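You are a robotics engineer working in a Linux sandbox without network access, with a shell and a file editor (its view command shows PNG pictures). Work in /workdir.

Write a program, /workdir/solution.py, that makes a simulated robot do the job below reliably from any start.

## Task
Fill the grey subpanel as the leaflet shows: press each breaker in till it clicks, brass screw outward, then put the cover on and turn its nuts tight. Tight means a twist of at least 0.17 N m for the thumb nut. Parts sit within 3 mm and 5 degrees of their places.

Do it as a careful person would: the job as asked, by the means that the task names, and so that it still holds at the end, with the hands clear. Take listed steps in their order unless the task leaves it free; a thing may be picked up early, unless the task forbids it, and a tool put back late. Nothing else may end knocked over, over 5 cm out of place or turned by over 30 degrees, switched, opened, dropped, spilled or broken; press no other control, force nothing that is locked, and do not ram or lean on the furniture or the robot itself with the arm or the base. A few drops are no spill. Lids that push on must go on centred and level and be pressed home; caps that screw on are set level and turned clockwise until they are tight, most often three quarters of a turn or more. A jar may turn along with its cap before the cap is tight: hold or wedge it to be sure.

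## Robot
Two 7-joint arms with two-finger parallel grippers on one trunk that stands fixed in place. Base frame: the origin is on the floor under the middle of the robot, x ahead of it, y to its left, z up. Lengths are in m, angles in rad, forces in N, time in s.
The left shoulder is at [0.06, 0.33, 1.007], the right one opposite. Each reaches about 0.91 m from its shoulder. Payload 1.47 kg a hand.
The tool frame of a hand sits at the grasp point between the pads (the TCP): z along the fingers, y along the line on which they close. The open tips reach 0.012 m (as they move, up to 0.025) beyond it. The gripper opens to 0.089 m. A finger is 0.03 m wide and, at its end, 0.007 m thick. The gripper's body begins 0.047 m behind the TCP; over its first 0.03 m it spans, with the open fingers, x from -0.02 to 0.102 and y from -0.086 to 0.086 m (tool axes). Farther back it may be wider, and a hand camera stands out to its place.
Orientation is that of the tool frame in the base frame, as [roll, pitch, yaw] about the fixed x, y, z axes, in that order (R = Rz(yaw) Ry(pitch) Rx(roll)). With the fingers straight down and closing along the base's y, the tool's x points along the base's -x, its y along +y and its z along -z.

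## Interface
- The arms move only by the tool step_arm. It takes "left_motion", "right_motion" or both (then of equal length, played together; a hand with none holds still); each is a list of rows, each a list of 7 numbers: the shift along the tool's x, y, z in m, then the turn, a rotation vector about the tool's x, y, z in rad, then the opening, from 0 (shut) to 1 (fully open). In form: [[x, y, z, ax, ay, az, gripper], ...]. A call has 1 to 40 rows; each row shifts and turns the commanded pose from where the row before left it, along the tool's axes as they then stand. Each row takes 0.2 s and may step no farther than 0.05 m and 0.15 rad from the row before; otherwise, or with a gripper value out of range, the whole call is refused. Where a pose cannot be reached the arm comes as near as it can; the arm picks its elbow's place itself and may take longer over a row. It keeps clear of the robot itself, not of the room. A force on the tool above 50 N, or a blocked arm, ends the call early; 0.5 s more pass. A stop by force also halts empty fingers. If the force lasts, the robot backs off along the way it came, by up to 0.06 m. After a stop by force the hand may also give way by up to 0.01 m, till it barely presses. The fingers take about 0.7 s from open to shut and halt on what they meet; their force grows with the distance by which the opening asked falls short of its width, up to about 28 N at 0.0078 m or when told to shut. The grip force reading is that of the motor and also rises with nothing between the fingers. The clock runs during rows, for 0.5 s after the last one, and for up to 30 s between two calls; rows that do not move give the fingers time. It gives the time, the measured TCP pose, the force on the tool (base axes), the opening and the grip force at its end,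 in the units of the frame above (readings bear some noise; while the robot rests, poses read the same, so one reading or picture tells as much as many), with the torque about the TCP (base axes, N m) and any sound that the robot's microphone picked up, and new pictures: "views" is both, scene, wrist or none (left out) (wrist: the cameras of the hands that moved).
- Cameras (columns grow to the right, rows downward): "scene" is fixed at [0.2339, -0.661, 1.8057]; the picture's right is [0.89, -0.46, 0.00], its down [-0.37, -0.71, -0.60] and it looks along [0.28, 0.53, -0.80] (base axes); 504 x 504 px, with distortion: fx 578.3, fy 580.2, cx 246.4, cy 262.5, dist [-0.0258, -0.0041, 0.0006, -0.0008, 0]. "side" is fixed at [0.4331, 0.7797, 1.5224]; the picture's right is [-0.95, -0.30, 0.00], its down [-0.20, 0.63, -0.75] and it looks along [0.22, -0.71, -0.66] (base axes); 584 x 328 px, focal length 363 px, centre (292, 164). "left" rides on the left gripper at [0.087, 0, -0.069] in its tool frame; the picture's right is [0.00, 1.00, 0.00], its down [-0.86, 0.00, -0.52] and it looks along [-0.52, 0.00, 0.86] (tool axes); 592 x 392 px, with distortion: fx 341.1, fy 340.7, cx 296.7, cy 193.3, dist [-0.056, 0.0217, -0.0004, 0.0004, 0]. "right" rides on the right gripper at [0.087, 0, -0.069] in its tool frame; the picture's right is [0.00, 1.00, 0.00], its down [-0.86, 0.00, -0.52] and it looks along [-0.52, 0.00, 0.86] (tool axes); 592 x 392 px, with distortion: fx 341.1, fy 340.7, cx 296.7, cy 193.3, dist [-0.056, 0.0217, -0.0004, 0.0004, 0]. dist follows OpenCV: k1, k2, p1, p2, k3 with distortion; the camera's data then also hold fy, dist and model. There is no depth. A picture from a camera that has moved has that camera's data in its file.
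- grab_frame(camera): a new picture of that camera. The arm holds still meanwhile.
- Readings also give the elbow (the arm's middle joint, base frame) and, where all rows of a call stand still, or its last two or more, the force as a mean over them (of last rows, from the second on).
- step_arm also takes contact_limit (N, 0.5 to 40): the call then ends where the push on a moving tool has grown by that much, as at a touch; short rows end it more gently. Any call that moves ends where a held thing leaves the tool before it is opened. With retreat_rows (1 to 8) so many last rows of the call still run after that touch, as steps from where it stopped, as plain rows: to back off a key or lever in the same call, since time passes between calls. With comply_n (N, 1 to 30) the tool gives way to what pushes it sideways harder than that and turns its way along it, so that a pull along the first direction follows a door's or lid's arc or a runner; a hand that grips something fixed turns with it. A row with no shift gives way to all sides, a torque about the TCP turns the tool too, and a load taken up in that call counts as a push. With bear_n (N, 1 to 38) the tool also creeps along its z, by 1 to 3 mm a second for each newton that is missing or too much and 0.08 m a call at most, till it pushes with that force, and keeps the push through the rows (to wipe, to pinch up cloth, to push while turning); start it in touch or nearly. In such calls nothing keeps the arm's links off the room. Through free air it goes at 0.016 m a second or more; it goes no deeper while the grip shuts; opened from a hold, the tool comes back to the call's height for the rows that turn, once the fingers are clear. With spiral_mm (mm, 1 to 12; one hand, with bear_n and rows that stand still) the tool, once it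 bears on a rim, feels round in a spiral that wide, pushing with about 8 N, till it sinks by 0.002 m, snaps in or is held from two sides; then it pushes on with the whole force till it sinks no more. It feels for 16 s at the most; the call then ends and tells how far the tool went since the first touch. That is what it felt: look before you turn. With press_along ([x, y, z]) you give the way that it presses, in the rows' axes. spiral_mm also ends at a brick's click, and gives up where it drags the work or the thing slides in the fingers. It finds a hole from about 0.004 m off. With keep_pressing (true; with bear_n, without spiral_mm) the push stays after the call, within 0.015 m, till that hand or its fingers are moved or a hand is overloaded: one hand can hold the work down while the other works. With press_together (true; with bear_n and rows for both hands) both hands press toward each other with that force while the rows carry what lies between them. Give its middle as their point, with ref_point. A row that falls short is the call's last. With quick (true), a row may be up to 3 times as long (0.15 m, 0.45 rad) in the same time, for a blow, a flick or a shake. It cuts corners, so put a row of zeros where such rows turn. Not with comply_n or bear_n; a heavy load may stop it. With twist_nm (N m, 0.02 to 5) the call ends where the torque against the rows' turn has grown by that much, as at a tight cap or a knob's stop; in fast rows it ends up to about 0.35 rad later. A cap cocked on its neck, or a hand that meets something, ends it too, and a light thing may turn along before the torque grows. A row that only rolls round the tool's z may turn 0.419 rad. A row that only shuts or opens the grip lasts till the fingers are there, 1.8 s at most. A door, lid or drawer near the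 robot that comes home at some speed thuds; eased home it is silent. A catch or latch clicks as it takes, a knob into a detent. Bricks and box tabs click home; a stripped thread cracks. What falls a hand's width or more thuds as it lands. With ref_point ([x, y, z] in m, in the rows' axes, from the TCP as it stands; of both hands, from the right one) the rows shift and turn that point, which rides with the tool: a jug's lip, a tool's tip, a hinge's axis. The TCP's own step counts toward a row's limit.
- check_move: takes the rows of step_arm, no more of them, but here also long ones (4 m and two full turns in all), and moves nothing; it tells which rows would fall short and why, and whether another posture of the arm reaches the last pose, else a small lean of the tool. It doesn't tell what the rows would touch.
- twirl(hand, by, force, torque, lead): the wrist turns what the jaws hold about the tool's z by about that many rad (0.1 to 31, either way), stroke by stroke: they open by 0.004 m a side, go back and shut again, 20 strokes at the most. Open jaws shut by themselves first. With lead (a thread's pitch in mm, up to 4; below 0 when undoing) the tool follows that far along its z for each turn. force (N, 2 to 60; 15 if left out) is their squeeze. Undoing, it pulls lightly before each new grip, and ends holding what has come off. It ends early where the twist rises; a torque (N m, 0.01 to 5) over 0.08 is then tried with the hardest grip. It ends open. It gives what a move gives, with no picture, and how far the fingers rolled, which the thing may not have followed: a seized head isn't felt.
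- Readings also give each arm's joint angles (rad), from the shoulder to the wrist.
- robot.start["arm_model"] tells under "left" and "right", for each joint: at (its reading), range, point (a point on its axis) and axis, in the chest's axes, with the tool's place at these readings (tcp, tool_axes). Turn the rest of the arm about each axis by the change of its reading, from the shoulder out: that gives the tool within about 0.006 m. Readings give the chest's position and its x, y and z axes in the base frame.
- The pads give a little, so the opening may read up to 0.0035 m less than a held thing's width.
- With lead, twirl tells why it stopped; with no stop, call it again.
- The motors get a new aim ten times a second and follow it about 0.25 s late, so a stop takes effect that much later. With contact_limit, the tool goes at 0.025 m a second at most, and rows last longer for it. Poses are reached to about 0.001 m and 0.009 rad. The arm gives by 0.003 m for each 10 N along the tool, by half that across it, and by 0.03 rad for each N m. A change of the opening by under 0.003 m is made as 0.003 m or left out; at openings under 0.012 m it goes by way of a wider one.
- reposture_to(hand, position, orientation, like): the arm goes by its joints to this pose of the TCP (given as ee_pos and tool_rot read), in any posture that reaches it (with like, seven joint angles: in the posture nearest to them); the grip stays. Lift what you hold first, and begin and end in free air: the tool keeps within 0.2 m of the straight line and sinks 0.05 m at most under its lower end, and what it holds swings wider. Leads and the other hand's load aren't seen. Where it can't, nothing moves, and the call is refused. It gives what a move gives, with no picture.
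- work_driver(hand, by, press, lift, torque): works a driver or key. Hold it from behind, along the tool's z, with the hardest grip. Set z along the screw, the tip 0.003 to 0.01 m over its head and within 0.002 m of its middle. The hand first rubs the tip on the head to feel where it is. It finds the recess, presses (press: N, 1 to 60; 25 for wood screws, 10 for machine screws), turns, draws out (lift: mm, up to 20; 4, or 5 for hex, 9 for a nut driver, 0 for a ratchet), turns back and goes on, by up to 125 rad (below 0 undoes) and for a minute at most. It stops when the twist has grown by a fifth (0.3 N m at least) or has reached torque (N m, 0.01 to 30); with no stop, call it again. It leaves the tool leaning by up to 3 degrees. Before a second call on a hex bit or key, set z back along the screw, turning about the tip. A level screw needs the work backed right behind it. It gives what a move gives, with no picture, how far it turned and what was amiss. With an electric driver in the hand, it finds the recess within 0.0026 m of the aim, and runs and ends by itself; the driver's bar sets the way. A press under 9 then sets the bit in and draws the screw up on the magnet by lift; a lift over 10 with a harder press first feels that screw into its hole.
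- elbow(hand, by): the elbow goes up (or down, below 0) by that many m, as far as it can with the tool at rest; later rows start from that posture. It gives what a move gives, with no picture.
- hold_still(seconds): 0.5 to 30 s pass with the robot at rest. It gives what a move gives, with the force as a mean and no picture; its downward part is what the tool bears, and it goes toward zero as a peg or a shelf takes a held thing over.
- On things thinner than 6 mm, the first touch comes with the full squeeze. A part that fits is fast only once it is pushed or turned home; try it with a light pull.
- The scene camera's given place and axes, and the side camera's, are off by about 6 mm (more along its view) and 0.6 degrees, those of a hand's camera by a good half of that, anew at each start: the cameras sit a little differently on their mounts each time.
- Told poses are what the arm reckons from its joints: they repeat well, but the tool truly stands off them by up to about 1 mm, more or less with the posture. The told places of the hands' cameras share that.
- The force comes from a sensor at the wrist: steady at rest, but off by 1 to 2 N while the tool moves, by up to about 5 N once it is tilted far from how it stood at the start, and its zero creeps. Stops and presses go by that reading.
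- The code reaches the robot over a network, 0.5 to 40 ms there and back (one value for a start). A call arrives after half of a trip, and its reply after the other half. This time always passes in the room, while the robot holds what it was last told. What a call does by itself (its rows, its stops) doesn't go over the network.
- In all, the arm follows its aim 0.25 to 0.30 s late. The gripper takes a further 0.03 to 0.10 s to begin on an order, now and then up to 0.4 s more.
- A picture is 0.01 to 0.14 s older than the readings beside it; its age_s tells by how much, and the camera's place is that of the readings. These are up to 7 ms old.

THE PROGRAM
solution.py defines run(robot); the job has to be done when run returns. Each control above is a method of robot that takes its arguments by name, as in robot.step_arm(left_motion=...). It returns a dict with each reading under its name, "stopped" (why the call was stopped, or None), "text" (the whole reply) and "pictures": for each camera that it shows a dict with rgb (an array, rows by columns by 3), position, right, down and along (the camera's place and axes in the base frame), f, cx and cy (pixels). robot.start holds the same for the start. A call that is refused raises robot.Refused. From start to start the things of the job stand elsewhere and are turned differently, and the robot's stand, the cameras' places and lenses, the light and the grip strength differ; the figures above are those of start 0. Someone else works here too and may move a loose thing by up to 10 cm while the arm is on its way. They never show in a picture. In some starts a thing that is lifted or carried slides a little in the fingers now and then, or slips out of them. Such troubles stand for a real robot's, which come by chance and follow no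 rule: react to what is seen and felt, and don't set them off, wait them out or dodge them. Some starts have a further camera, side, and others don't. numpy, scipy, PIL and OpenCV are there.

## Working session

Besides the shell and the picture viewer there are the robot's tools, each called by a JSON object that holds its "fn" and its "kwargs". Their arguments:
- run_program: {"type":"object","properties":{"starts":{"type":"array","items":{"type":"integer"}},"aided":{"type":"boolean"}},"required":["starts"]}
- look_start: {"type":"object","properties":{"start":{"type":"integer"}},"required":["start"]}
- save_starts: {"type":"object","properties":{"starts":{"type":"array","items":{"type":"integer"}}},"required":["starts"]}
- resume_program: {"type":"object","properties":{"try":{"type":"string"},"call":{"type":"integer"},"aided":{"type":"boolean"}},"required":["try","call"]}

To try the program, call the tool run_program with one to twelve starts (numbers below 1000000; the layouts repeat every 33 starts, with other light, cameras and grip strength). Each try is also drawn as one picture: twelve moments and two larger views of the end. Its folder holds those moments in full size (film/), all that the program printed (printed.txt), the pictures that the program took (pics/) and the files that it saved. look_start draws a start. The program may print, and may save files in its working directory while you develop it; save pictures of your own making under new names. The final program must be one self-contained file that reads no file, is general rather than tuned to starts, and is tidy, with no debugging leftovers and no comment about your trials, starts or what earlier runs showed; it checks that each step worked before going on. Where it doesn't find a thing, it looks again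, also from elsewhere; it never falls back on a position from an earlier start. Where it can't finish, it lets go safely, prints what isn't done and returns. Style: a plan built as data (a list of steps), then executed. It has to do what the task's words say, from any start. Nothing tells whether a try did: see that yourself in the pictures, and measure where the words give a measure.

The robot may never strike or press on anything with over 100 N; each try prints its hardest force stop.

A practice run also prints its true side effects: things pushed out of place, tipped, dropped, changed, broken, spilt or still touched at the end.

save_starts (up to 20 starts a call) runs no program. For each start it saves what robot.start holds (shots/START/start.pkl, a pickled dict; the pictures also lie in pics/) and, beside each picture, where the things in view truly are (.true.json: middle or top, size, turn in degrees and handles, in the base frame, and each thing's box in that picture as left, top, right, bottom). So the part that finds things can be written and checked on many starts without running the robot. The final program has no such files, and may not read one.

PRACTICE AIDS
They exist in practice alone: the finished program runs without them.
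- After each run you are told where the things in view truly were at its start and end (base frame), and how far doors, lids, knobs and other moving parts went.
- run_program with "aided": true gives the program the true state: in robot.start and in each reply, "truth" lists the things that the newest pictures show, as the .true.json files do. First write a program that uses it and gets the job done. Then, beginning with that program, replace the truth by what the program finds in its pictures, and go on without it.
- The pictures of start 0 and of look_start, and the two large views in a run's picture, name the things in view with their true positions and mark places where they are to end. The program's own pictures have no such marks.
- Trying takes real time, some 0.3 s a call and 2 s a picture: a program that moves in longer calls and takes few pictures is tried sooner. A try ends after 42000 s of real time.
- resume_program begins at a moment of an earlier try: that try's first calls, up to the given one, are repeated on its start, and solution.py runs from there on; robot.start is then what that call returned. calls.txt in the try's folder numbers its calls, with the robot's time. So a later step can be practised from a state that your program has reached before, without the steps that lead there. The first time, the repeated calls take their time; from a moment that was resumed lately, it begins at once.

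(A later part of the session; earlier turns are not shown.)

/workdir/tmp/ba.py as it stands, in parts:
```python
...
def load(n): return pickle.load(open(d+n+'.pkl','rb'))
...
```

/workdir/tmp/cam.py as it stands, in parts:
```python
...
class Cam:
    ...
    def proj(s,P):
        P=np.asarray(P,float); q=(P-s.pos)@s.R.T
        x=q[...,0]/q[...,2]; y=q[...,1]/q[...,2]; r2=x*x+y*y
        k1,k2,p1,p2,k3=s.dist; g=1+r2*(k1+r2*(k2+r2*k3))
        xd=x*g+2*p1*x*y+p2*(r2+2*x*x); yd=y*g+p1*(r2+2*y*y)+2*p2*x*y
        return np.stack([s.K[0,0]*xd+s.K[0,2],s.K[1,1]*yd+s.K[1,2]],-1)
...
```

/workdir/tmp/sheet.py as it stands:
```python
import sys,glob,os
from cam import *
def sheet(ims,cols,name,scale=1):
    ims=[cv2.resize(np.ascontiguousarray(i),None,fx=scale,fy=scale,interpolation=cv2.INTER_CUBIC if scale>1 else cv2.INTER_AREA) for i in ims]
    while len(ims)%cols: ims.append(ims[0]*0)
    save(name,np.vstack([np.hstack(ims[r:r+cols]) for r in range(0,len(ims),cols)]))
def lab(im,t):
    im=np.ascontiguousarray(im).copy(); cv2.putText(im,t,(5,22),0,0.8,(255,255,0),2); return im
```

{"fn": "run_program", "kwargs": {"starts": [200,201,202,203,204,205,206,207,208,209], "aided": true}}

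```text
start 200: the program ran to its end; ended at 58 s after 38 calls; force stops 0; side effects: none; picture: runs/018_start200/film.png
truly, at the start (base frame, m): main breaker middle [0.595, 0.274, 0.776], turned -102.0 degrees; red breaker middle [0.818, -0.293, 0.775], turned -84.0 degrees; red breaker middle [0.804, -0.44, 0.775], turned -87.0 degrees; blue breaker middle [0.746, -0.205, 0.775], turned -78.0 degrees; white breaker middle [0.694, -0.413, 0.775], turned -67.0 degrees; blue breaker middle [0.713, -0.303, 0.775], turned -95.0 degrees; blue breaker middle [0.563, -0.308, 0.775], turned -111.0 degrees; blue breaker middle [0.592, -0.428, 0.775], turned -92.0 degrees; red breaker middle [0.597, -0.203, 0.775], turned -78.0 degrees; double breaker middle [0.578, 0.166, 0.776], turned -85.0 degrees; white breaker middle [0.572, -0.374, 0.775], turned -87.0 degrees; red breaker middle [0.595, -0.255, 0.775], turned -90.0 degrees; double breaker middle [0.594, 0.369, 0.776], turned -113.0 degrees; panel cover middle [0.77, 0.302, 0.767], turned -90.0 degrees; thumb nut middle [0.566, 0.09, 0.747], turned -100.0 degrees; thumb nut middle [0.532, -0.011, 0.747], turned -90.0 degrees
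truly, at the end (base frame, m): main breaker middle [0.595, 0.274, 0.776], turned -102.0 degrees; red breaker middle [0.818, -0.293, 0.775], turned -84.0 degrees; red breaker middle [0.804, -0.44, 0.775], turned -87.0 degrees; blue breaker middle [0.746, -0.205, 0.775], turned -78.0 degrees; white breaker middle [0.694, -0.413, 0.775], turned -67.0 degrees; blue breaker middle [0.713, -0.303, 0.775], turned -95.0 degrees; blue breaker middle [0.563, -0.308, 0.775], turned -111.0 degrees; blue breaker middle [0.592, -0.428, 0.775], turned -92.0 degrees; red breaker middle [0.597, -0.203, 0.775], turned -78.0 degrees; double breaker middle [0.578, 0.166, 0.776], turned -85.0 degrees; white breaker middle [0.572, -0.374, 0.775], turned -87.0 degrees; red breaker middle [0.595, -0.255, 0.775], turned -90.0 degrees; double breaker middle [0.594, 0.369, 0.776], turned -113.0 degrees; panel cover middle [0.77, 0.302, 0.767], turned -90.0 degrees; thumb nut middle [0.566, 0.09, 0.747], turned -100.0 degrees; thumb nut middle [0.532, -0.011, 0.747], turned -90.0 degrees

start 201: the program ran to its end; ended at 58 s after 38 calls; force stops 0; side effects: none; picture: runs/018_start201/film.png
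truly, at the start (base frame, m): main breaker middle [0.586, 0.297, 0.776], turned -93.0 degrees; red breaker middle [0.702, -0.308, 0.775], turned -83.0 degrees; red breaker middle [0.829, -0.363, 0.775], turned -114.0 degrees; blue breaker middle [0.737, -0.194, 0.775], turned -102.0 degrees; white breaker middle [0.733, -0.407, 0.775], turned -59.0 degrees; blue breaker middle [0.714, -0.252, 0.775], turned -75.0 degrees; blue breaker middle [0.569, -0.305, 0.775], turned -93.0 degrees; blue breaker middle [0.619, -0.415, 0.775], turned -97.0 degrees; red breaker middle [0.564, -0.187, 0.775], turned -96.0 degrees; double breaker middle [0.582, 0.196, 0.776], turned -81.0 degrees; white breaker middle [0.562, -0.353, 0.775], turned -88.0 degrees; red breaker middle [0.619, -0.245, 0.775], turned -99.0 degrees; double breaker middle [0.586, 0.396, 0.776], turned -83.0 degrees; panel cover middle [0.77, 0.302, 0.767], turned -90.0 degrees; thumb nut middle [0.561, 0.071, 0.747], turned -114.0 degrees; thumb nut middle [0.549, 0.008, 0.747], turned -107.0 degrees
truly, at the end (base frame, m): main breaker middle [0.586, 0.297, 0.776], turned -93.0 degrees; red breaker middle [0.702, -0.308, 0.775], turned -83.0 degrees; red breaker middle [0.829, -0.363, 0.775], turned -114.0 degrees; blue breaker middle [0.737, -0.194, 0.775], turned -102.0 degrees; white breaker middle [0.733, -0.407, 0.775], turned -59.0 degrees; blue breaker middle [0.714, -0.252, 0.775], turned -75.0 degrees; blue breaker middle [0.569, -0.305, 0.775], turned -93.0 degrees; blue breaker middle [0.619, -0.415, 0.775], turned -97.0 degrees; red breaker middle [0.564, -0.187, 0.775], turned -96.0 degrees; double breaker middle [0.582, 0.196, 0.776], turned -81.0 degrees; white breaker middle [0.562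, -0.353, 0.775], turned -88.0 degrees; red breaker middle [0.619, -0.245, 0.775], turned -99.0 degrees; double breaker middle [0.586, 0.396, 0.776], turned -83.0 degrees; panel cover middle [0.77, 0.302, 0.767], turned -90.0 degrees; thumb nut middle [0.561, 0.071, 0.747], turned -114.0 degrees; thumb nut middle [0.549, 0.008, 0.747], turned -107.0 degrees

start 202: the program ran to its end; ended at 58 s after 38 calls; force stops 0; side effects: none; picture: runs/018_start202/film.png
truly, at the start (base frame, m): main breaker middle [0.606, 0.3, 0.776], turned -92.0 degrees; red breaker middle [0.734, -0.304, 0.775], turned -87.0 degrees; red breaker middle [0.711, -0.419, 0.775], turned -106.0 degrees; blue breaker middle [0.812, -0.229, 0.775], turned -70.0 degrees; white breaker middle [0.723, -0.352, 0.775], turned -84.0 degrees; blue breaker middle [0.708, -0.224, 0.775], turned -89.0 degrees; blue breaker middle [0.611, -0.32, 0.775], turned -82.0 degrees; blue breaker middle [0.601, -0.41, 0.775], turned -91.0 degrees; red breaker middle [0.6, -0.207, 0.775], turned -78.0 degrees; double breaker middle [0.58, 0.194, 0.776], turned -99.0 degrees; white breaker middle [0.595, -0.365, 0.775], turned -90.0 degrees; red breaker middle [0.564, -0.259, 0.775], turned -92.0 degrees; double breaker middle [0.568, 0.379, 0.776], turned -103.0 degrees; panel cover middle [0.77, 0.302, 0.767], turned -90.0 degrees; thumb nut middle [0.559, 0.074, 0.747], turned -123.0 degrees; thumb nut middle [0.554, 0.003, 0.747], turned -74.0 degrees
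truly, at the end (base frame, m): main breaker middle [0.606, 0.3, 0.776], turned -92.0 degrees; red breaker middle [0.734, -0.304, 0.775], turned -87.0 degrees; red breaker middle [0.711, -0.419, 0.775], turned -106.0 degrees; blue breaker middle [0.812, -0.229, 0.775], turned -70.0 degrees; white breaker middle [0.723, -0.352, 0.775], turned -84.0 degrees; blue breaker middle [0.708, -0.224, 0.775], turned -89.0 degrees; blue breaker middle [0.611, -0.32, 0.775], turned -82.0 degrees; blue breaker middle [0.601, -0.41, 0.775], turned -91.0 degrees; red breaker middle [0.6, -0.207, 0.775], turned -78.0 degrees; double breaker middle [0.58, 0.194, 0.776], turned -99.0 degrees; white breaker middle [0.595, -0.365, 0.775], turned -90.0 degrees; red breaker middle [0.564, -0.259, 0.775], turned -92.0 degrees; double breaker middle [0.568, 0.379, 0.776], turned -103.0 degrees; panel cover middle [0.77, 0.302, 0.767], turned -90.0 degrees; thumb nut middle [0.559, 0.074, 0.747], turned -123.0 degrees; thumb nut middle [0.554, 0.003, 0.747], turned -74.0 degrees

start 203: the program ran to its end; ended at 57 s after 38 calls; force stops 0; side effects: none; picture: runs/018_start203/film.png
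truly, at the start (base frame, m): main breaker middle [0.574, 0.269, 0.776], turned -91.0 degrees; red breaker middle [0.762, -0.315, 0.775], turned -106.0 degrees; red breaker middle [0.745, -0.419, 0.775], turned -72.0 degrees; blue breaker middle [0.806, -0.184, 0.775], turned -68.0 degrees; white breaker middle [0.705, -0.365, 0.775], turned -90.0 degrees; blue breaker middle [0.693, -0.213, 0.775], turned -82.0 degrees; blue breaker middle [0.587, -0.302, 0.775], turned -89.0 degrees; blue breaker middle [0.554, -0.43, 0.775], turned -90.0 degrees; red breaker middle [0.564, -0.203, 0.775], turned -95.0 degrees; double breaker middle [0.565, 0.195, 0.776], turned -89.0 degrees; white breaker middle [0.588, -0.365, 0.775], turned -68.0 degrees; red breaker middle [0.595, -0.255, 0.775], turned -90.0 degrees; double breaker middle [0.602, 0.344, 0.776], turned -77.0 degrees; panel cover middle [0.77, 0.302, 0.767], turned -90.0 degrees; thumb nut middle [0.549, 0.06, 0.747], turned -68.0 degrees; thumb nut middle [0.543, 0.007, 0.747], turned -78.0 degrees
truly, at the end (base frame, m): main breaker middle [0.574, 0.269, 0.776], turned -91.0 degrees; red breaker middle [0.762, -0.315, 0.775], turned -106.0 degrees; red breaker middle [0.745, -0.419, 0.775], turned -72.0 degrees; blue breaker middle [0.806, -0.184, 0.775], turned -68.0 degrees; white breaker middle [0.705, -0.365, 0.775], turned -90.0 degrees; blue breaker middle [0.693, -0.213, 0.775], turned -82.0 degrees; blue breaker middle [0.587, -0.302, 0.775], turned -89.0 degrees; blue breaker middle [0.554, -0.43, 0.775], turned -90.0 degrees; red breaker middle [0.564, -0.203, 0.775], turned -95.0 degrees; double breaker middle [0.565, 0.195, 0.776], turned -89.0 degrees; white breaker middle [0.588,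 -0.365, 0.775], turned -68.0 degrees; red breaker middle [0.595, -0.255, 0.775], turned -90.0 degrees; double breaker middle [0.602, 0.344, 0.776], turned -77.0 degrees; panel cover middle [0.77, 0.302, 0.767], turned -90.0 degrees; thumb nut middle [0.549, 0.06, 0.747], turned -68.0 degrees; thumb nut middle [0.543, 0.007, 0.747], turned -78.0 degrees

start 204: the program ran to its end; ended at 60 s after 38 calls; force stops 0; side effects: none; picture: runs/018_start204/film.png
truly, at the start (base frame, m): main breaker middle [0.584, 0.29, 0.776], turned -84.0 degrees; red breaker middle [0.8, -0.336, 0.775], turned -70.0 degrees; red breaker middle [0.738, -0.423, 0.775], turned -79.0 degrees; blue breaker middle [0.743, -0.187, 0.775], turned -90.0 degrees; white breaker middle [0.705, -0.341, 0.775], turned -119.0 degrees; blue breaker middle [0.714, -0.236, 0.775], turned -97.0 degrees; blue breaker middle [0.592, -0.303, 0.775], turned -90.0 degrees; blue breaker middle [0.627, -0.436, 0.775], turned -90.0 degrees; red breaker middle [0.573, -0.181, 0.775], turned -112.0 degrees; double breaker middle [0.573, 0.197, 0.776], turned -121.0 degrees; white breaker middle [0.586, -0.384, 0.775], turned -89.0 degrees; red breaker middle [0.602, -0.251, 0.775], turned -97.0 degrees; double breaker middle [0.585, 0.407, 0.776], turned -77.0 degrees; panel cover middle [0.77, 0.302, 0.767], turned -90.0 degrees; thumb nut middle [0.532, 0.122, 0.747], turned -86.0 degrees; thumb nut middle [0.534, 0.046, 0.747], turned -87.0 degrees
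truly, at the end (base frame, m): main breaker middle [0.584, 0.29, 0.776], turned -84.0 degrees; red breaker middle [0.8, -0.336, 0.775], turned -70.0 degrees; red breaker middle [0.738, -0.423, 0.775], turned -79.0 degrees; blue breaker middle [0.743, -0.187, 0.775], turned -90.0 degrees; white breaker middle [0.705, -0.341, 0.775], turned -119.0 degrees; blue breaker middle [0.714, -0.236, 0.775], turned -97.0 degrees; blue breaker middle [0.592, -0.303, 0.775], turned -90.0 degrees; blue breaker middle [0.627, -0.436, 0.775], turned -90.0 degrees; red breaker middle [0.573, -0.181, 0.775], turned -112.0 degrees; double breaker middle [0.573, 0.197, 0.776], turned -121.0 degrees; white breaker middle [0.586, -0.384, 0.775], turned -89.0 degrees; red breaker middle [0.602, -0.251, 0.775], turned -97.0 degrees; double breaker middle [0.585, 0.407, 0.776], turned -77.0 degrees; panel cover middle [0.77, 0.302, 0.767], turned -90.0 degrees; thumb nut middle [0.532, 0.122, 0.747], turned -86.0 degrees; thumb nut middle [0.534, 0.046, 0.747], turned -87.0 degrees

start 205: the program ran to its end; ended at 62 s after 38 calls; force stops 0; side effects: none; picture: runs/018_start205/film.png
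truly, at the start (base frame, m): main breaker middle [0.603, 0.29, 0.776], turned -97.0 degrees; red breaker middle [0.713, -0.314, 0.775], turned -82.0 degrees; red breaker middle [0.757, -0.432, 0.775], turned -78.0 degrees; blue breaker middle [0.717, -0.192, 0.775], turned -89.0 degrees; white breaker middle [0.755, -0.366, 0.775], turned -85.0 degrees; blue breaker middle [0.757, -0.262, 0.775], turned -95.0 degrees; blue breaker middle [0.611, -0.302, 0.775], turned -81.0 degrees; blue breaker middle [0.657, -0.466, 0.775], turned -92.0 degrees; red breaker middle [0.596, -0.194, 0.775], turned -92.0 degrees; double breaker middle [0.581, 0.211, 0.776], turned -103.0 degrees; white breaker middle [0.607, -0.404, 0.775], turned -98.0 degrees; red breaker middle [0.61, -0.238, 0.775], turned -95.0 degrees; double breaker middle [0.58, 0.401, 0.776], turned -91.0 degrees; panel cover middle [0.77, 0.302, 0.767], turned -90.0 degrees; thumb nut middle [0.562, 0.064, 0.747], turned -69.0 degrees; thumb nut middle [0.536, -0.004, 0.747], turned -95.0 degrees
truly, at the end (base frame, m): main breaker middle [0.603, 0.29, 0.776], turned -97.0 degrees; red breaker middle [0.713, -0.314, 0.775], turned -82.0 degrees; red breaker middle [0.757, -0.432, 0.775], turned -78.0 degrees; blue breaker middle [0.717, -0.192, 0.775], turned -89.0 degrees; white breaker middle [0.755, -0.366, 0.775], turned -85.0 degrees; blue breaker middle [0.757, -0.262, 0.775], turned -95.0 degrees; blue breaker middle [0.611, -0.302, 0.775], turned -81.0 degrees; blue breaker middle [0.657, -0.466, 0.775], turned -92.0 degrees; red breaker middle [0.596, -0.194, 0.775], turned -92.0 degrees; double breaker middle [0.581, 0.211, 0.776], turned -103.0 degrees; white breaker middle [0.607,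 -0.404, 0.775], turned -98.0 degrees; red breaker middle [0.61, -0.238, 0.775], turned -95.0 degrees; double breaker middle [0.58, 0.401, 0.776], turned -91.0 degrees; panel cover middle [0.77, 0.302, 0.767], turned -90.0 degrees; thumb nut middle [0.562, 0.064, 0.747], turned -69.0 degrees; thumb nut middle [0.536, -0.004, 0.747], turned -95.0 degrees

start 206: the program ran to its end; ended at 59 s after 38 calls; force stops 0; side effects: none; picture: runs/018_start206/film.png
truly, at the start (base frame, m): main breaker middle [0.556, 0.285, 0.776], turned -91.0 degrees; red breaker middle [0.828, -0.227, 0.775], turned -57.0 degrees; red breaker middle [0.837, -0.324, 0.775], turned -119.0 degrees; blue breaker middle [0.718, -0.198, 0.775], turned -102.0 degrees; white breaker middle [0.729, -0.32, 0.775], turned -95.0 degrees; blue breaker middle [0.73, -0.263, 0.775], turned -95.0 degrees; blue breaker middle [0.585, -0.313, 0.775], turned -96.0 degrees; blue breaker middle [0.647, -0.464, 0.775], turned -83.0 degrees; red breaker middle [0.623, -0.198, 0.775], turned -73.0 degrees; double breaker middle [0.571, 0.18, 0.776], turned -79.0 degrees; white breaker middle [0.698, -0.418, 0.775], turned -90.0 degrees; red breaker middle [0.637, -0.255, 0.775], turned -93.0 degrees; double breaker middle [0.587, 0.4, 0.776], turned -52.0 degrees; panel cover middle [0.77, 0.302, 0.767], turned -90.0 degrees; thumb nut middle [0.553, 0.117, 0.747], turned -92.0 degrees; thumb nut middle [0.566, 0.003, 0.747], turned -106.0 degrees
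truly, at the end (base frame, m): main breaker middle [0.556, 0.285, 0.776], turned -91.0 degrees; red breaker middle [0.828, -0.227, 0.775], turned -57.0 degrees; red breaker middle [0.837, -0.324, 0.775], turned -119.0 degrees; blue breaker middle [0.718, -0.198, 0.775], turned -102.0 degrees; white breaker middle [0.729, -0.32, 0.775], turned -95.0 degrees; blue breaker middle [0.73, -0.263, 0.775], turned -95.0 degrees; blue breaker middle [0.585, -0.313, 0.775], turned -96.0 degrees; blue breaker middle [0.647, -0.464, 0.775], turned -83.0 degrees; red breaker middle [0.623, -0.198, 0.775], turned -73.0 degrees; double breaker middle [0.571, 0.18, 0.776], turned -79.0 degrees; white breaker middle [0.698, -0.418, 0.775], turned -90.0 degrees; red breaker middle [0.637, -0.255, 0.775], turned -93.0 degrees; double breaker middle [0.587, 0.4, 0.776], turned -52.0 degrees; panel cover middle [0.77, 0.302, 0.767], turned -90.0 degrees; thumb nut middle [0.553, 0.117, 0.747], turned -92.0 degrees; thumb nut middle [0.566, 0.003, 0.747], turned -106.0 degrees

start 207: the program ran to its end; ended at 58 s after 38 calls; force stops 0; side effects: none; picture: runs/018_start207/film.png
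truly, at the start (base frame, m): main breaker middle [0.569, 0.283, 0.776], turned -70.0 degrees; red breaker middle [0.814, -0.258, 0.775], turned -64.0 degrees; red breaker middle [0.782, -0.425, 0.775], turned -98.0 degrees; blue breaker middle [0.709, -0.198, 0.775], turned -78.0 degrees; white breaker middle [0.729, -0.322, 0.775], turned -82.0 degrees; blue breaker middle [0.7, -0.266, 0.775], turned -83.0 degrees; blue breaker middle [0.579, -0.306, 0.775], turned -80.0 degrees; blue breaker middle [0.655, -0.452, 0.775], turned -117.0 degrees; red breaker middle [0.577, -0.195, 0.775], turned -90.0 degrees; double breaker middle [0.58, 0.183, 0.776], turned -86.0 degrees; white breaker middle [0.595, -0.388, 0.775], turned -87.0 degrees; red breaker middle [0.583, -0.257, 0.775], turned -94.0 degrees; double breaker middle [0.581, 0.405, 0.776], turned -86.0 degrees; panel cover middle [0.77, 0.302, 0.767], turned -90.0 degrees; thumb nut middle [0.543, 0.084, 0.747], turned -91.0 degrees; thumb nut middle [0.549, 0.016, 0.747], turned -82.0 degrees
truly, at the end (base frame, m): main breaker middle [0.569, 0.283, 0.776], turned -70.0 degrees; red breaker middle [0.814, -0.258, 0.775], turned -64.0 degrees; red breaker middle [0.782, -0.425, 0.775], turned -98.0 degrees; blue breaker middle [0.709, -0.198, 0.775], turned -78.0 degrees; white breaker middle [0.729, -0.322, 0.775], turned -82.0 degrees; blue breaker middle [0.7, -0.266, 0.775], turned -83.0 degrees; blue breaker middle [0.579, -0.306, 0.775], turned -80.0 degrees; blue breaker middle [0.655, -0.452, 0.775], turned -117.0 degrees; red breaker middle [0.577, -0.195, 0.775], turned -90.0 degrees; double breaker middle [0.58, 0.183, 0.776], turned -86.0 degrees; white breaker middle [0.595, -0.388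, 0.775], turned -87.0 degrees; red breaker middle [0.583, -0.257, 0.775], turned -94.0 degrees; double breaker middle [0.581, 0.405, 0.776], turned -86.0 degrees; panel cover middle [0.77, 0.302, 0.767], turned -90.0 degrees; thumb nut middle [0.543, 0.084, 0.747], turned -91.0 degrees; thumb nut middle [0.549, 0.016, 0.747], turned -82.0 degrees

start 208: the program ran to its end; ended at 58 s after 38 calls; force stops 0; side effects: none; picture: runs/018_start208/film.png
truly, at the start (base frame, m): main breaker middle [0.604, 0.275, 0.776], turned -94.0 degrees; red breaker middle [0.697, -0.319, 0.775], turned -86.0 degrees; red breaker middle [0.813, -0.399, 0.775], turned -118.0 degrees; blue breaker middle [0.741, -0.206, 0.775], turned -103.0 degrees; white breaker middle [0.696, -0.381, 0.775], turned -106.0 degrees; blue breaker middle [0.767, -0.262, 0.775], turned -96.0 degrees; blue breaker middle [0.593, -0.315, 0.775], turned -84.0 degrees; blue breaker middle [0.69, -0.444, 0.775], turned -73.0 degrees; red breaker middle [0.618, -0.19, 0.775], turned -103.0 degrees; double breaker middle [0.579, 0.186, 0.776], turned -113.0 degrees; white breaker middle [0.594, -0.377, 0.775], turned -97.0 degrees; red breaker middle [0.583, -0.254, 0.775], turned -100.0 degrees; double breaker middle [0.56, 0.399, 0.776], turned -100.0 degrees; panel cover middle [0.77, 0.302, 0.767], turned -90.0 degrees; thumb nut middle [0.532, 0.052, 0.747], turned -102.0 degrees; thumb nut middle [0.561, -0.011, 0.747], turned -78.0 degrees
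truly, at the end (base frame, m): main breaker middle [0.604, 0.275, 0.776], turned -94.0 degrees; red breaker middle [0.697, -0.319, 0.775], turned -86.0 degrees; red breaker middle [0.813, -0.399, 0.775], turned -118.0 degrees; blue breaker middle [0.741, -0.206, 0.775], turned -103.0 degrees; white breaker middle [0.696, -0.381, 0.775], turned -106.0 degrees; blue breaker middle [0.767, -0.262, 0.775], turned -96.0 degrees; blue breaker middle [0.593, -0.315, 0.775], turned -84.0 degrees; blue breaker middle [0.69, -0.444, 0.775], turned -73.0 degrees; red breaker middle [0.618, -0.19, 0.775], turned -103.0 degrees; double breaker middle [0.579, 0.186, 0.776], turned -113.0 degrees; white breaker middle [0.594, -0.377, 0.775], turned -97.0 degrees; red breaker middle [0.583, -0.254, 0.775], turned -100.0 degrees; double breaker middle [0.56, 0.399, 0.776], turned -100.0 degrees; panel cover middle [0.77, 0.302, 0.767], turned -90.0 degrees; thumb nut middle [0.532, 0.052, 0.747], turned -102.0 degrees; thumb nut middle [0.561, -0.011, 0.747], turned -78.0 degrees

start 209: the program ran to its end; ended at 58 s after 38 calls; force stops 0; side effects: none; picture: runs/018_start209/film.png
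truly, at the start (base frame, m): main breaker middle [0.593, 0.288, 0.776], turned -82.0 degrees; red breaker middle [0.805, -0.227, 0.775], turned -112.0 degrees; red breaker middle [0.807, -0.366, 0.775], turned -66.0 degrees; blue breaker middle [0.709, -0.195, 0.775], turned -98.0 degrees; white breaker middle [0.699, -0.347, 0.775], turned -89.0 degrees; blue breaker middle [0.734, -0.297, 0.775], turned -90.0 degrees; blue breaker middle [0.579, -0.315, 0.775], turned -94.0 degrees; blue breaker middle [0.685, -0.425, 0.775], turned -69.0 degrees; red breaker middle [0.614, -0.19, 0.775], turned -88.0 degrees; double breaker middle [0.594, 0.161, 0.776], turned -74.0 degrees; white breaker middle [0.572, -0.405, 0.775], turned -77.0 degrees; red breaker middle [0.675, -0.248, 0.775], turned -97.0 degrees; double breaker middle [0.58, 0.376, 0.776], turned -117.0 degrees; panel cover middle [0.77, 0.302, 0.767], turned -90.0 degrees; thumb nut middle [0.558, 0.051, 0.747], turned -100.0 degrees; thumb nut middle [0.564, 0.011, 0.747], turned -84.0 degrees
truly, at the end (base frame, m): main breaker middle [0.593, 0.288, 0.776], turned -82.0 degrees; red breaker middle [0.805, -0.227, 0.775], turned -112.0 degrees; red breaker middle [0.807, -0.366, 0.775], turned -66.0 degrees; blue breaker middle [0.709, -0.195, 0.775], turned -98.0 degrees; white breaker middle [0.699, -0.347, 0.775], turned -89.0 degrees; blue breaker middle [0.734, -0.297, 0.775], turned -90.0 degrees; blue breaker middle [0.579, -0.315, 0.775], turned -94.0 degrees; blue breaker middle [0.685, -0.425, 0.775], turned -69.0 degrees; red breaker middle [0.614, -0.19, 0.775], turned -88.0 degrees; double breaker middle [0.594, 0.161, 0.776], turned -74.0 degrees; white breaker middle [0.572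, -0.405, 0.775], turned -77.0 degrees; red breaker middle [0.675, -0.248, 0.775], turned -97.0 degrees; double breaker middle [0.58, 0.376, 0.776], turned -117.0 degrees; panel cover middle [0.77, 0.302, 0.767], turned -90.0 degrees; thumb nut middle [0.558, 0.051, 0.747], turned -100.0 degrees; thumb nut middle [0.564, 0.011, 0.747], turned -84.0 degrees
```

```bash
cd /workdir/tmp; cut -c1-150 ../runs/018_start200/log.txt | paste - - | awk '{print $1,$2,$(NF-7),$(NF-6),$(NF-5),$(NF-4),$(NF-3),$(NF-2),$(NF-1),$NF}'; cat > s1.py <<'EOF'
from sheet import *
ims=[]
for n in ['l%d'%i for i in range(9)]+['r%d'%i for i in range(9)]:
    ims.append(lab(pickle.load(open(f'../runs/018_start200/{n}.pkl','rb'))['rgb'],n))
sheet(ims,5,'a.png',0.6)
ims=[lab(pickle.load(open(f'../runs/018_start{s}/{n}.pkl','rb'))['rgb'],str(s)+n) for n in('l0','r0') for s in range(200,210)]
sheet(ims,5,'b.png',0.6)
EOF
python3 s1.py
```

```text
v0 6.0 [0.586, -0.19, -0.583, 2.344, -0.234, 0.428, 0.173] 0.0027
v1 7.6 [0.555, 0.351, -0.618, 1.789, 0.368, 0.548, -0.241] 0.0043
v2 9.4 [0.986, 0.244, -0.705, 1.929, -0.03, 0.511, 0.363] 0.0034
v3 11.1 [1.018, 0.066, -0.592, 2.204, -0.017, 0.339, 0.108] 0.0048
v4 13.5 [0.56, 0.597, -0.218, 1.499, 0.693, 0.719, -1.094] 0.0026
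v5 15.7 [0.391, 1.213, -0.112, 0.316, 0.449, 1.511, -1.319] 0.0734
v6 19.6 [-0.084, 0.586, 0.848, 2.124, 0.845, -0.585, -0.981] 0.067
v7 23.3 [1.326, 1.103, -1.168, 1.293, 0.628, 0.925, 0.782] 0.0693
v8 26.1 [0.93, 0.929, -0.778, 1.159, 0.698, 1.068, -0.281] 0.0677
v0 35.1 [-0.164, -0.162, 0.164, 2.353, 0.063, 0.412, -0.049] 0.0033
v1 36.8 [-0.145, 0.293, 0.159, 1.806, -0.084, 0.508, 0.054] 0.0023
v2 38.6 [0.173, 0.197, 0.159, 1.915, -0.377, 0.546, 0.593] 0.0033
v3 40.2 [0.152, 0.056, 0.274, 2.206, -0.15, 0.342, 0.199] 0.0025
v4 42.6 [-0.12, 0.606, 0.565, 1.611, 0.096, 0.595, -0.82] 0.0032
v5 45.0 [0.201, 1.154, 0.543, 0.469, -0.155, 1.492, -1.319] 0.0053
v6 48.8 [-0.058, 0.415, 0.515, 2.295, 0.101, -0.426, -0.312] 0.0014
v7 51.9 [1.312, 0.934, -1.04, 1.484, 0.464, 0.757, 0.703] 0.006
v8 54.7 [0.822, 0.901, -0.599, 1.11, 0.543, 1.061, -0.283] 0.0014
```

View /workdir/tmp/a.png

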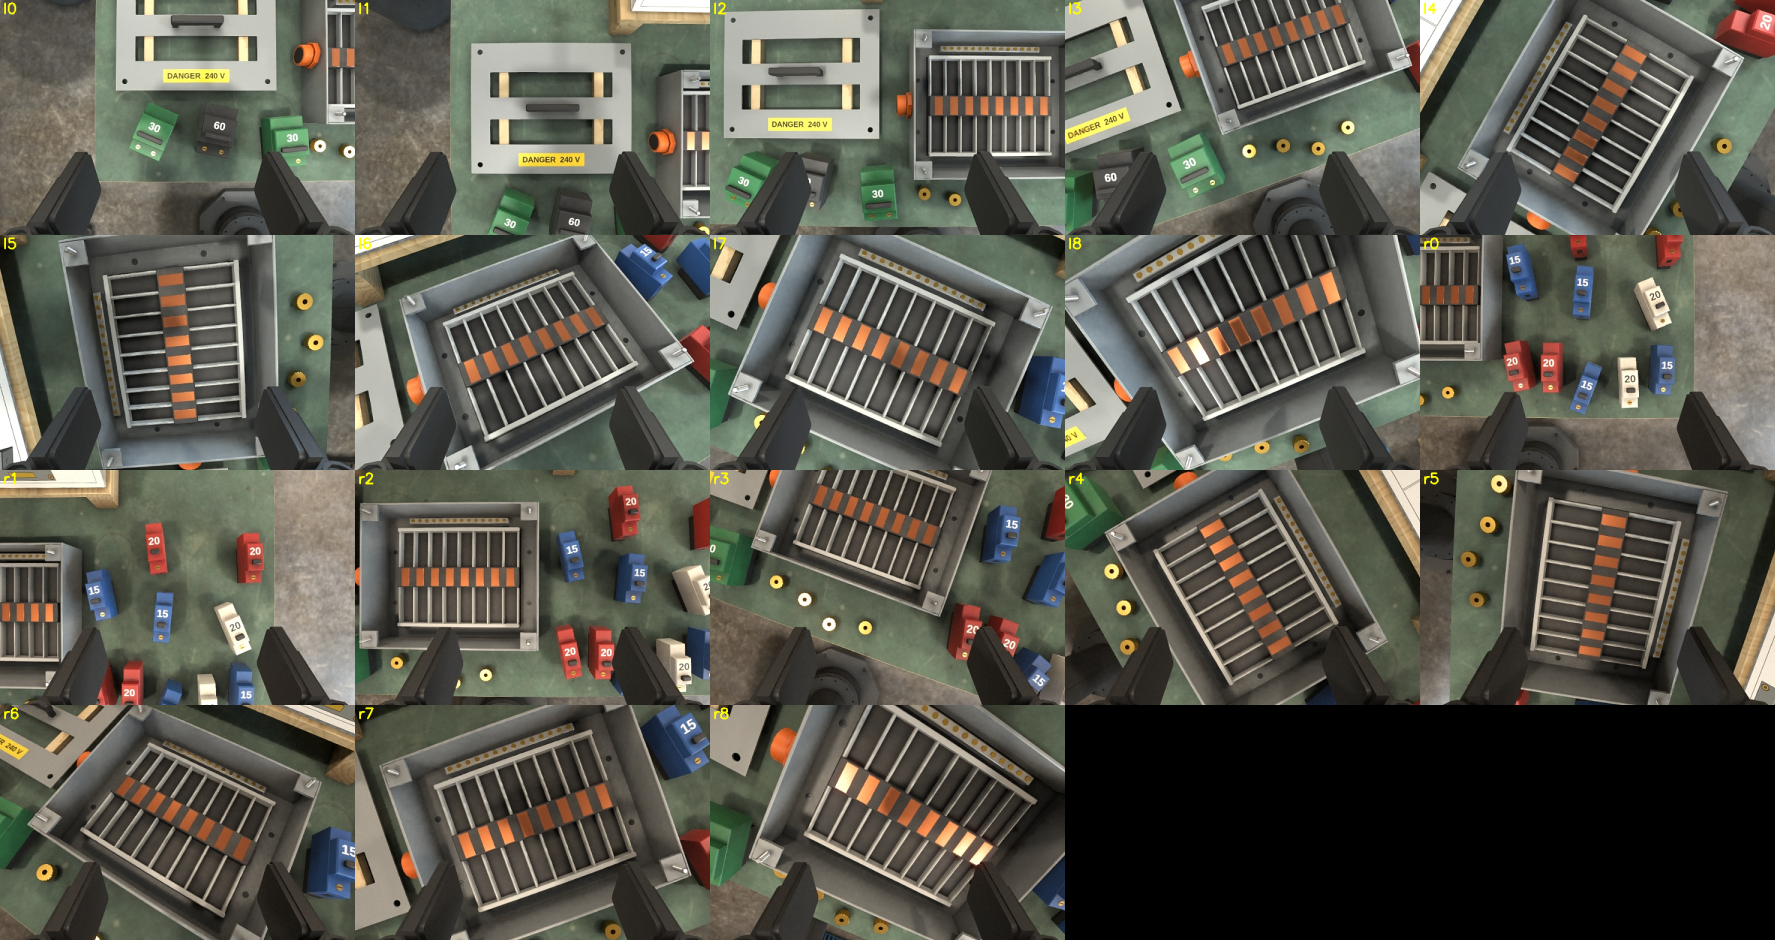

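View /workdir/tmp/b.png

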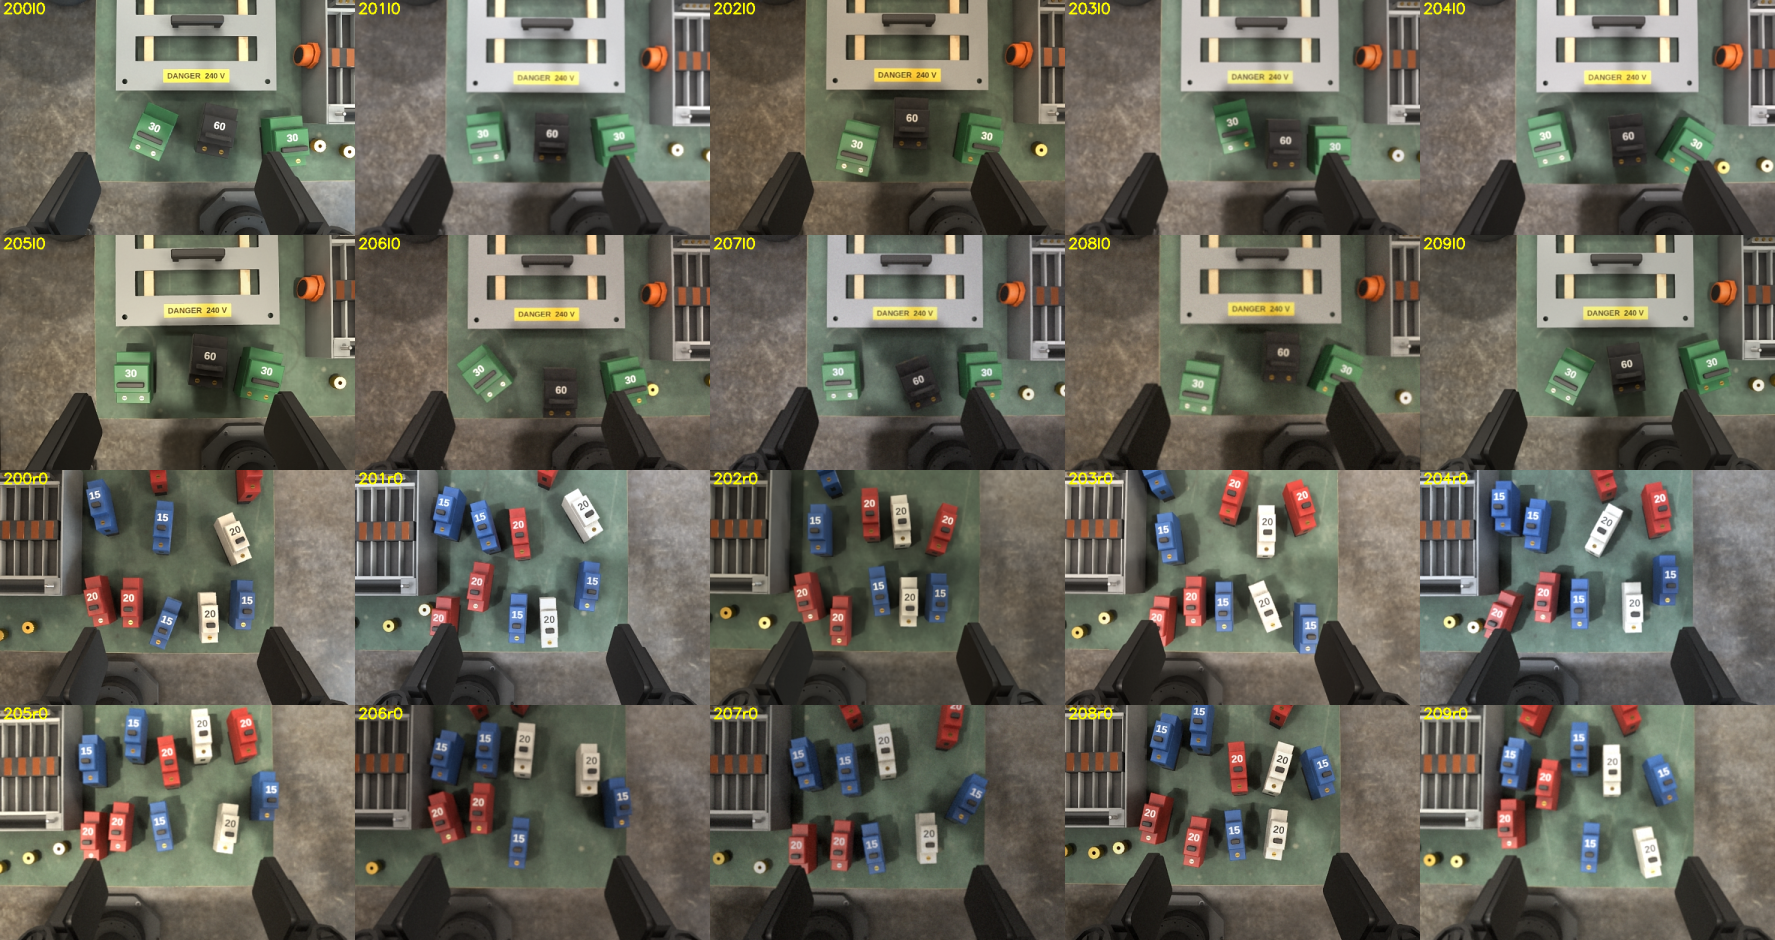

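```bash
cd /workdir/tmp; cat > s2.py <<'EOF'
from cam import *
import glob,collections
np.set_printoptions(precision=2,suppress=True,linewidth=160)
D=collections.defaultdict(list)
for f in sorted(glob.glob('../runs/018_*/[lr][0-3].pkl'))+sorted(glob.glob('../runs/01[57]_*/pre*.pkl')):
    p=pickle.load(open(f,'rb')); c=Cam(p); im=cv2.GaussianBlur(p['rgb'].astype(np.float32),(0,0),1)
    def samp(P):
        u=c.proj(P)
        if (P-c.pos)@c.R[2]>0.05 and 10<u[0]<580 and 10<u[1]<235: return im[int(u[1]),int(u[0])]
    g=[]
    for t in p['truth'] or []:
        a=np.radians(t['yaw']-90); ex=np.array([np.cos(a),np.sin(a),0]); ey=np.array([-ex[1],ex[0],0]); o=np.array([*t['centre'][:2],0.74])
        n=t['name'].split()[0]
        if 'breaker' in t['name'] and t['tilt']<2 and t['centre'][2]<0.778:
            pts=[(n,o-0.030*ex+[0,0,0.051]),('toggle',o+0.008*ex+[0,0,0.07])]
            s=np.sign((c.pos-o)@ey); w=0.025 if n in('main','double') else 0.0124
            if abs((c.pos-o)@ey)>0.09: pts.append((n+' side',o+s*w*ey+[0,0,0.04]))
        elif n=='thumb': pts=[('nut',o+[0.0065,0,0.015]),('nut',o+[0,0.0065,0.015])]
        elif n=='panel': pts=[('cover',o+[0.085,0,0.017]),('label',o+[-0.094,0.052,0.017])]
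        else: continue
        for k,P in pts:
            v=samp(P)
            if v is not None: D[k].append(v)
    for k,P in [('table',np.array([0.86,-0.3,0.74])),('table',np.array([0.64,0.3,0.74])),('table',np.array([0.59,0.0,0.74])),('tab',np.array([0.715,-0.02+0.0127,0.7626])),('tab',np.array([0.715,-0.02-0.0635,0.7626]))]:
        v=samp(P)
        if v is not None and '018' in f: D[k].append(v)
for k in sorted(D):
    v=np.array(D[k]); L=np.log(v+8); q=lambda x:np.percentile(x,[3,25,50,75,97])
    print('%-12s'%k,len(v),'I',q(v.mean(1)).round(),'r-g',q(L[:,0]-L[:,1]),'b-g',q(L[:,2]-L[:,1]))
EOF
python3 s2.py
```

```text
blue         158 I [ 64.  94. 110. 131. 151.] r-g [-0.4  -0.35 -0.31 -0.26 -0.18] b-g [0.27 0.34 0.37 0.39 0.48]
blue side    60 I [32. 46. 56. 67. 85.] r-g [-0.5  -0.4  -0.35 -0.32 -0.25] b-g [0.29 0.36 0.39 0.42 0.54]
cover        20 I [152. 164. 184. 200. 222.] r-g [-0.01  0.    0.02  0.04  0.07] b-g [-0.12 -0.07 -0.04  0.    0.01]
double       29 I [ 68.  93. 109. 124. 136.] r-g [-0.5  -0.44 -0.4  -0.35 -0.25] b-g [-0.45 -0.41 -0.36 -0.31 -0.25]
double side  16 I [24. 31. 37. 50. 61.] r-g [-0.66 -0.6  -0.54 -0.47 -0.32] b-g [-0.57 -0.53 -0.47 -0.43 -0.36]
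label        23 I [161. 191. 205. 212. 230.] r-g [-0.    0.01  0.03  0.06  0.12] b-g [-0.91 -0.62 -0.41 -0.27 -0.07]
main         22 I [26. 41. 47. 53. 63.] r-g [0.02 0.04 0.06 0.08 0.11] b-g [-0.15 -0.1  -0.06 -0.02  0.02]
nut          53 I [ 51. 129. 181. 222. 254.] r-g [-0.05  0.    0.03  0.24  0.31] b-g [-0.89 -0.73 -0.34 -0.04 -0.  ]
red          116 I [ 69.  94. 109. 122. 154.] r-g [0.59 0.78 0.88 0.94 1.01] b-g [-0.18 -0.15 -0.13 -0.1   0.01]
red side     49 I [31. 49. 56. 70. 90.] r-g [0.78 0.9  1.01 1.05 1.15] b-g [-0.26 -0.21 -0.18 -0.14 -0.05]
tab          93 I [ 67.  85. 111. 135. 170.] r-g [0.08 0.42 0.51 0.56 0.59] b-g [-0.56 -0.5  -0.43 -0.33 -0.11]
table        50 I [ 43.  60.  74. 106. 126.] r-g [-0.17 -0.13 -0.1  -0.06  0.44] b-g [-0.22 -0.17 -0.16 -0.12 -0.07]
toggle       286 I [ 38.  61.  76.  93. 136.] r-g [-0.17  0.01  0.07  0.1   0.6 ] b-g [-0.15 -0.1  -0.06  0.01  0.24]
white        74 I [144. 195. 228. 249. 255.] r-g [-0.01  0.    0.03  0.06  0.09] b-g [-0.15 -0.14 -0.1  -0.03  0.  ]
white side   27 I [ 61. 107. 123. 155. 189.] r-g [0.01 0.04 0.06 0.09 0.15] b-g [-0.21 -0.16 -0.14 -0.1  -0.03]
```

```bash
cd /workdir/tmp; cat > s3.py <<'EOF'
from sheet import *
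from scipy.spatial.transform import Rotation as Rot
import itertools
def tip(w): return 0.025 - 0.013 * (max(w - 0.014, 0) / 0.075) ** 2.3
pp=pickle.load(open('panelpar.pkl','rb'))
def fing(w):
    t=tip(w)*1000; h=w*500
    return [np.array(list(itertools.product(xs,[s*(h+y) for y in ys],[t-z for z in zs])))/1000 for s in(-1,1) for xs,ys,zs in [((-15,15),(0,7),(0,50)),((-9,9),(0,13),(8,50)),((-12,12),(0,26),(42,70))]]
ims=[]
for f,w,h in [('005_start0/r00',0.0888,'r'),('011_start0/c1',0.034,'l'),('011_start0/c3',0.012,'l'),('011_start0/n2',0.022,'l'),('011_start0/n3',0.022,'l'),('011_start0/c4',0.012,'l')]:
    p=pickle.load(open(f'../runs/{f}.pkl','rb')); c=Cam(p); x=np.array([pp[h+str(i)] for i in range(6)])
    c.pos=np.array([0.087,0,-0.069]); c.R=np.array([[0,1,0],[-0.857,0,-0.516],[-0.516,0,0.857]])
    c.pos=c.pos+c.R.T@x[:3]/1000; c.R=Rot.from_rotvec(x[3:]/200).as_matrix().T@c.R
    im=(255*(p['rgb']/255.)**0.7).astype(np.uint8); im=cv2.resize(im,None,fx=1.5,fy=1.5)
    for B in fing(w)[3:]:
        cv2.polylines(im,[cv2.convexHull((c.proj(B)*1.5).astype(np.int32))],True,(255,0,255),1)
    ims.append(im[150:])
sheet(ims,2,'a.png')
EOF
python3 s3.py
```

```text
(no output)
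```

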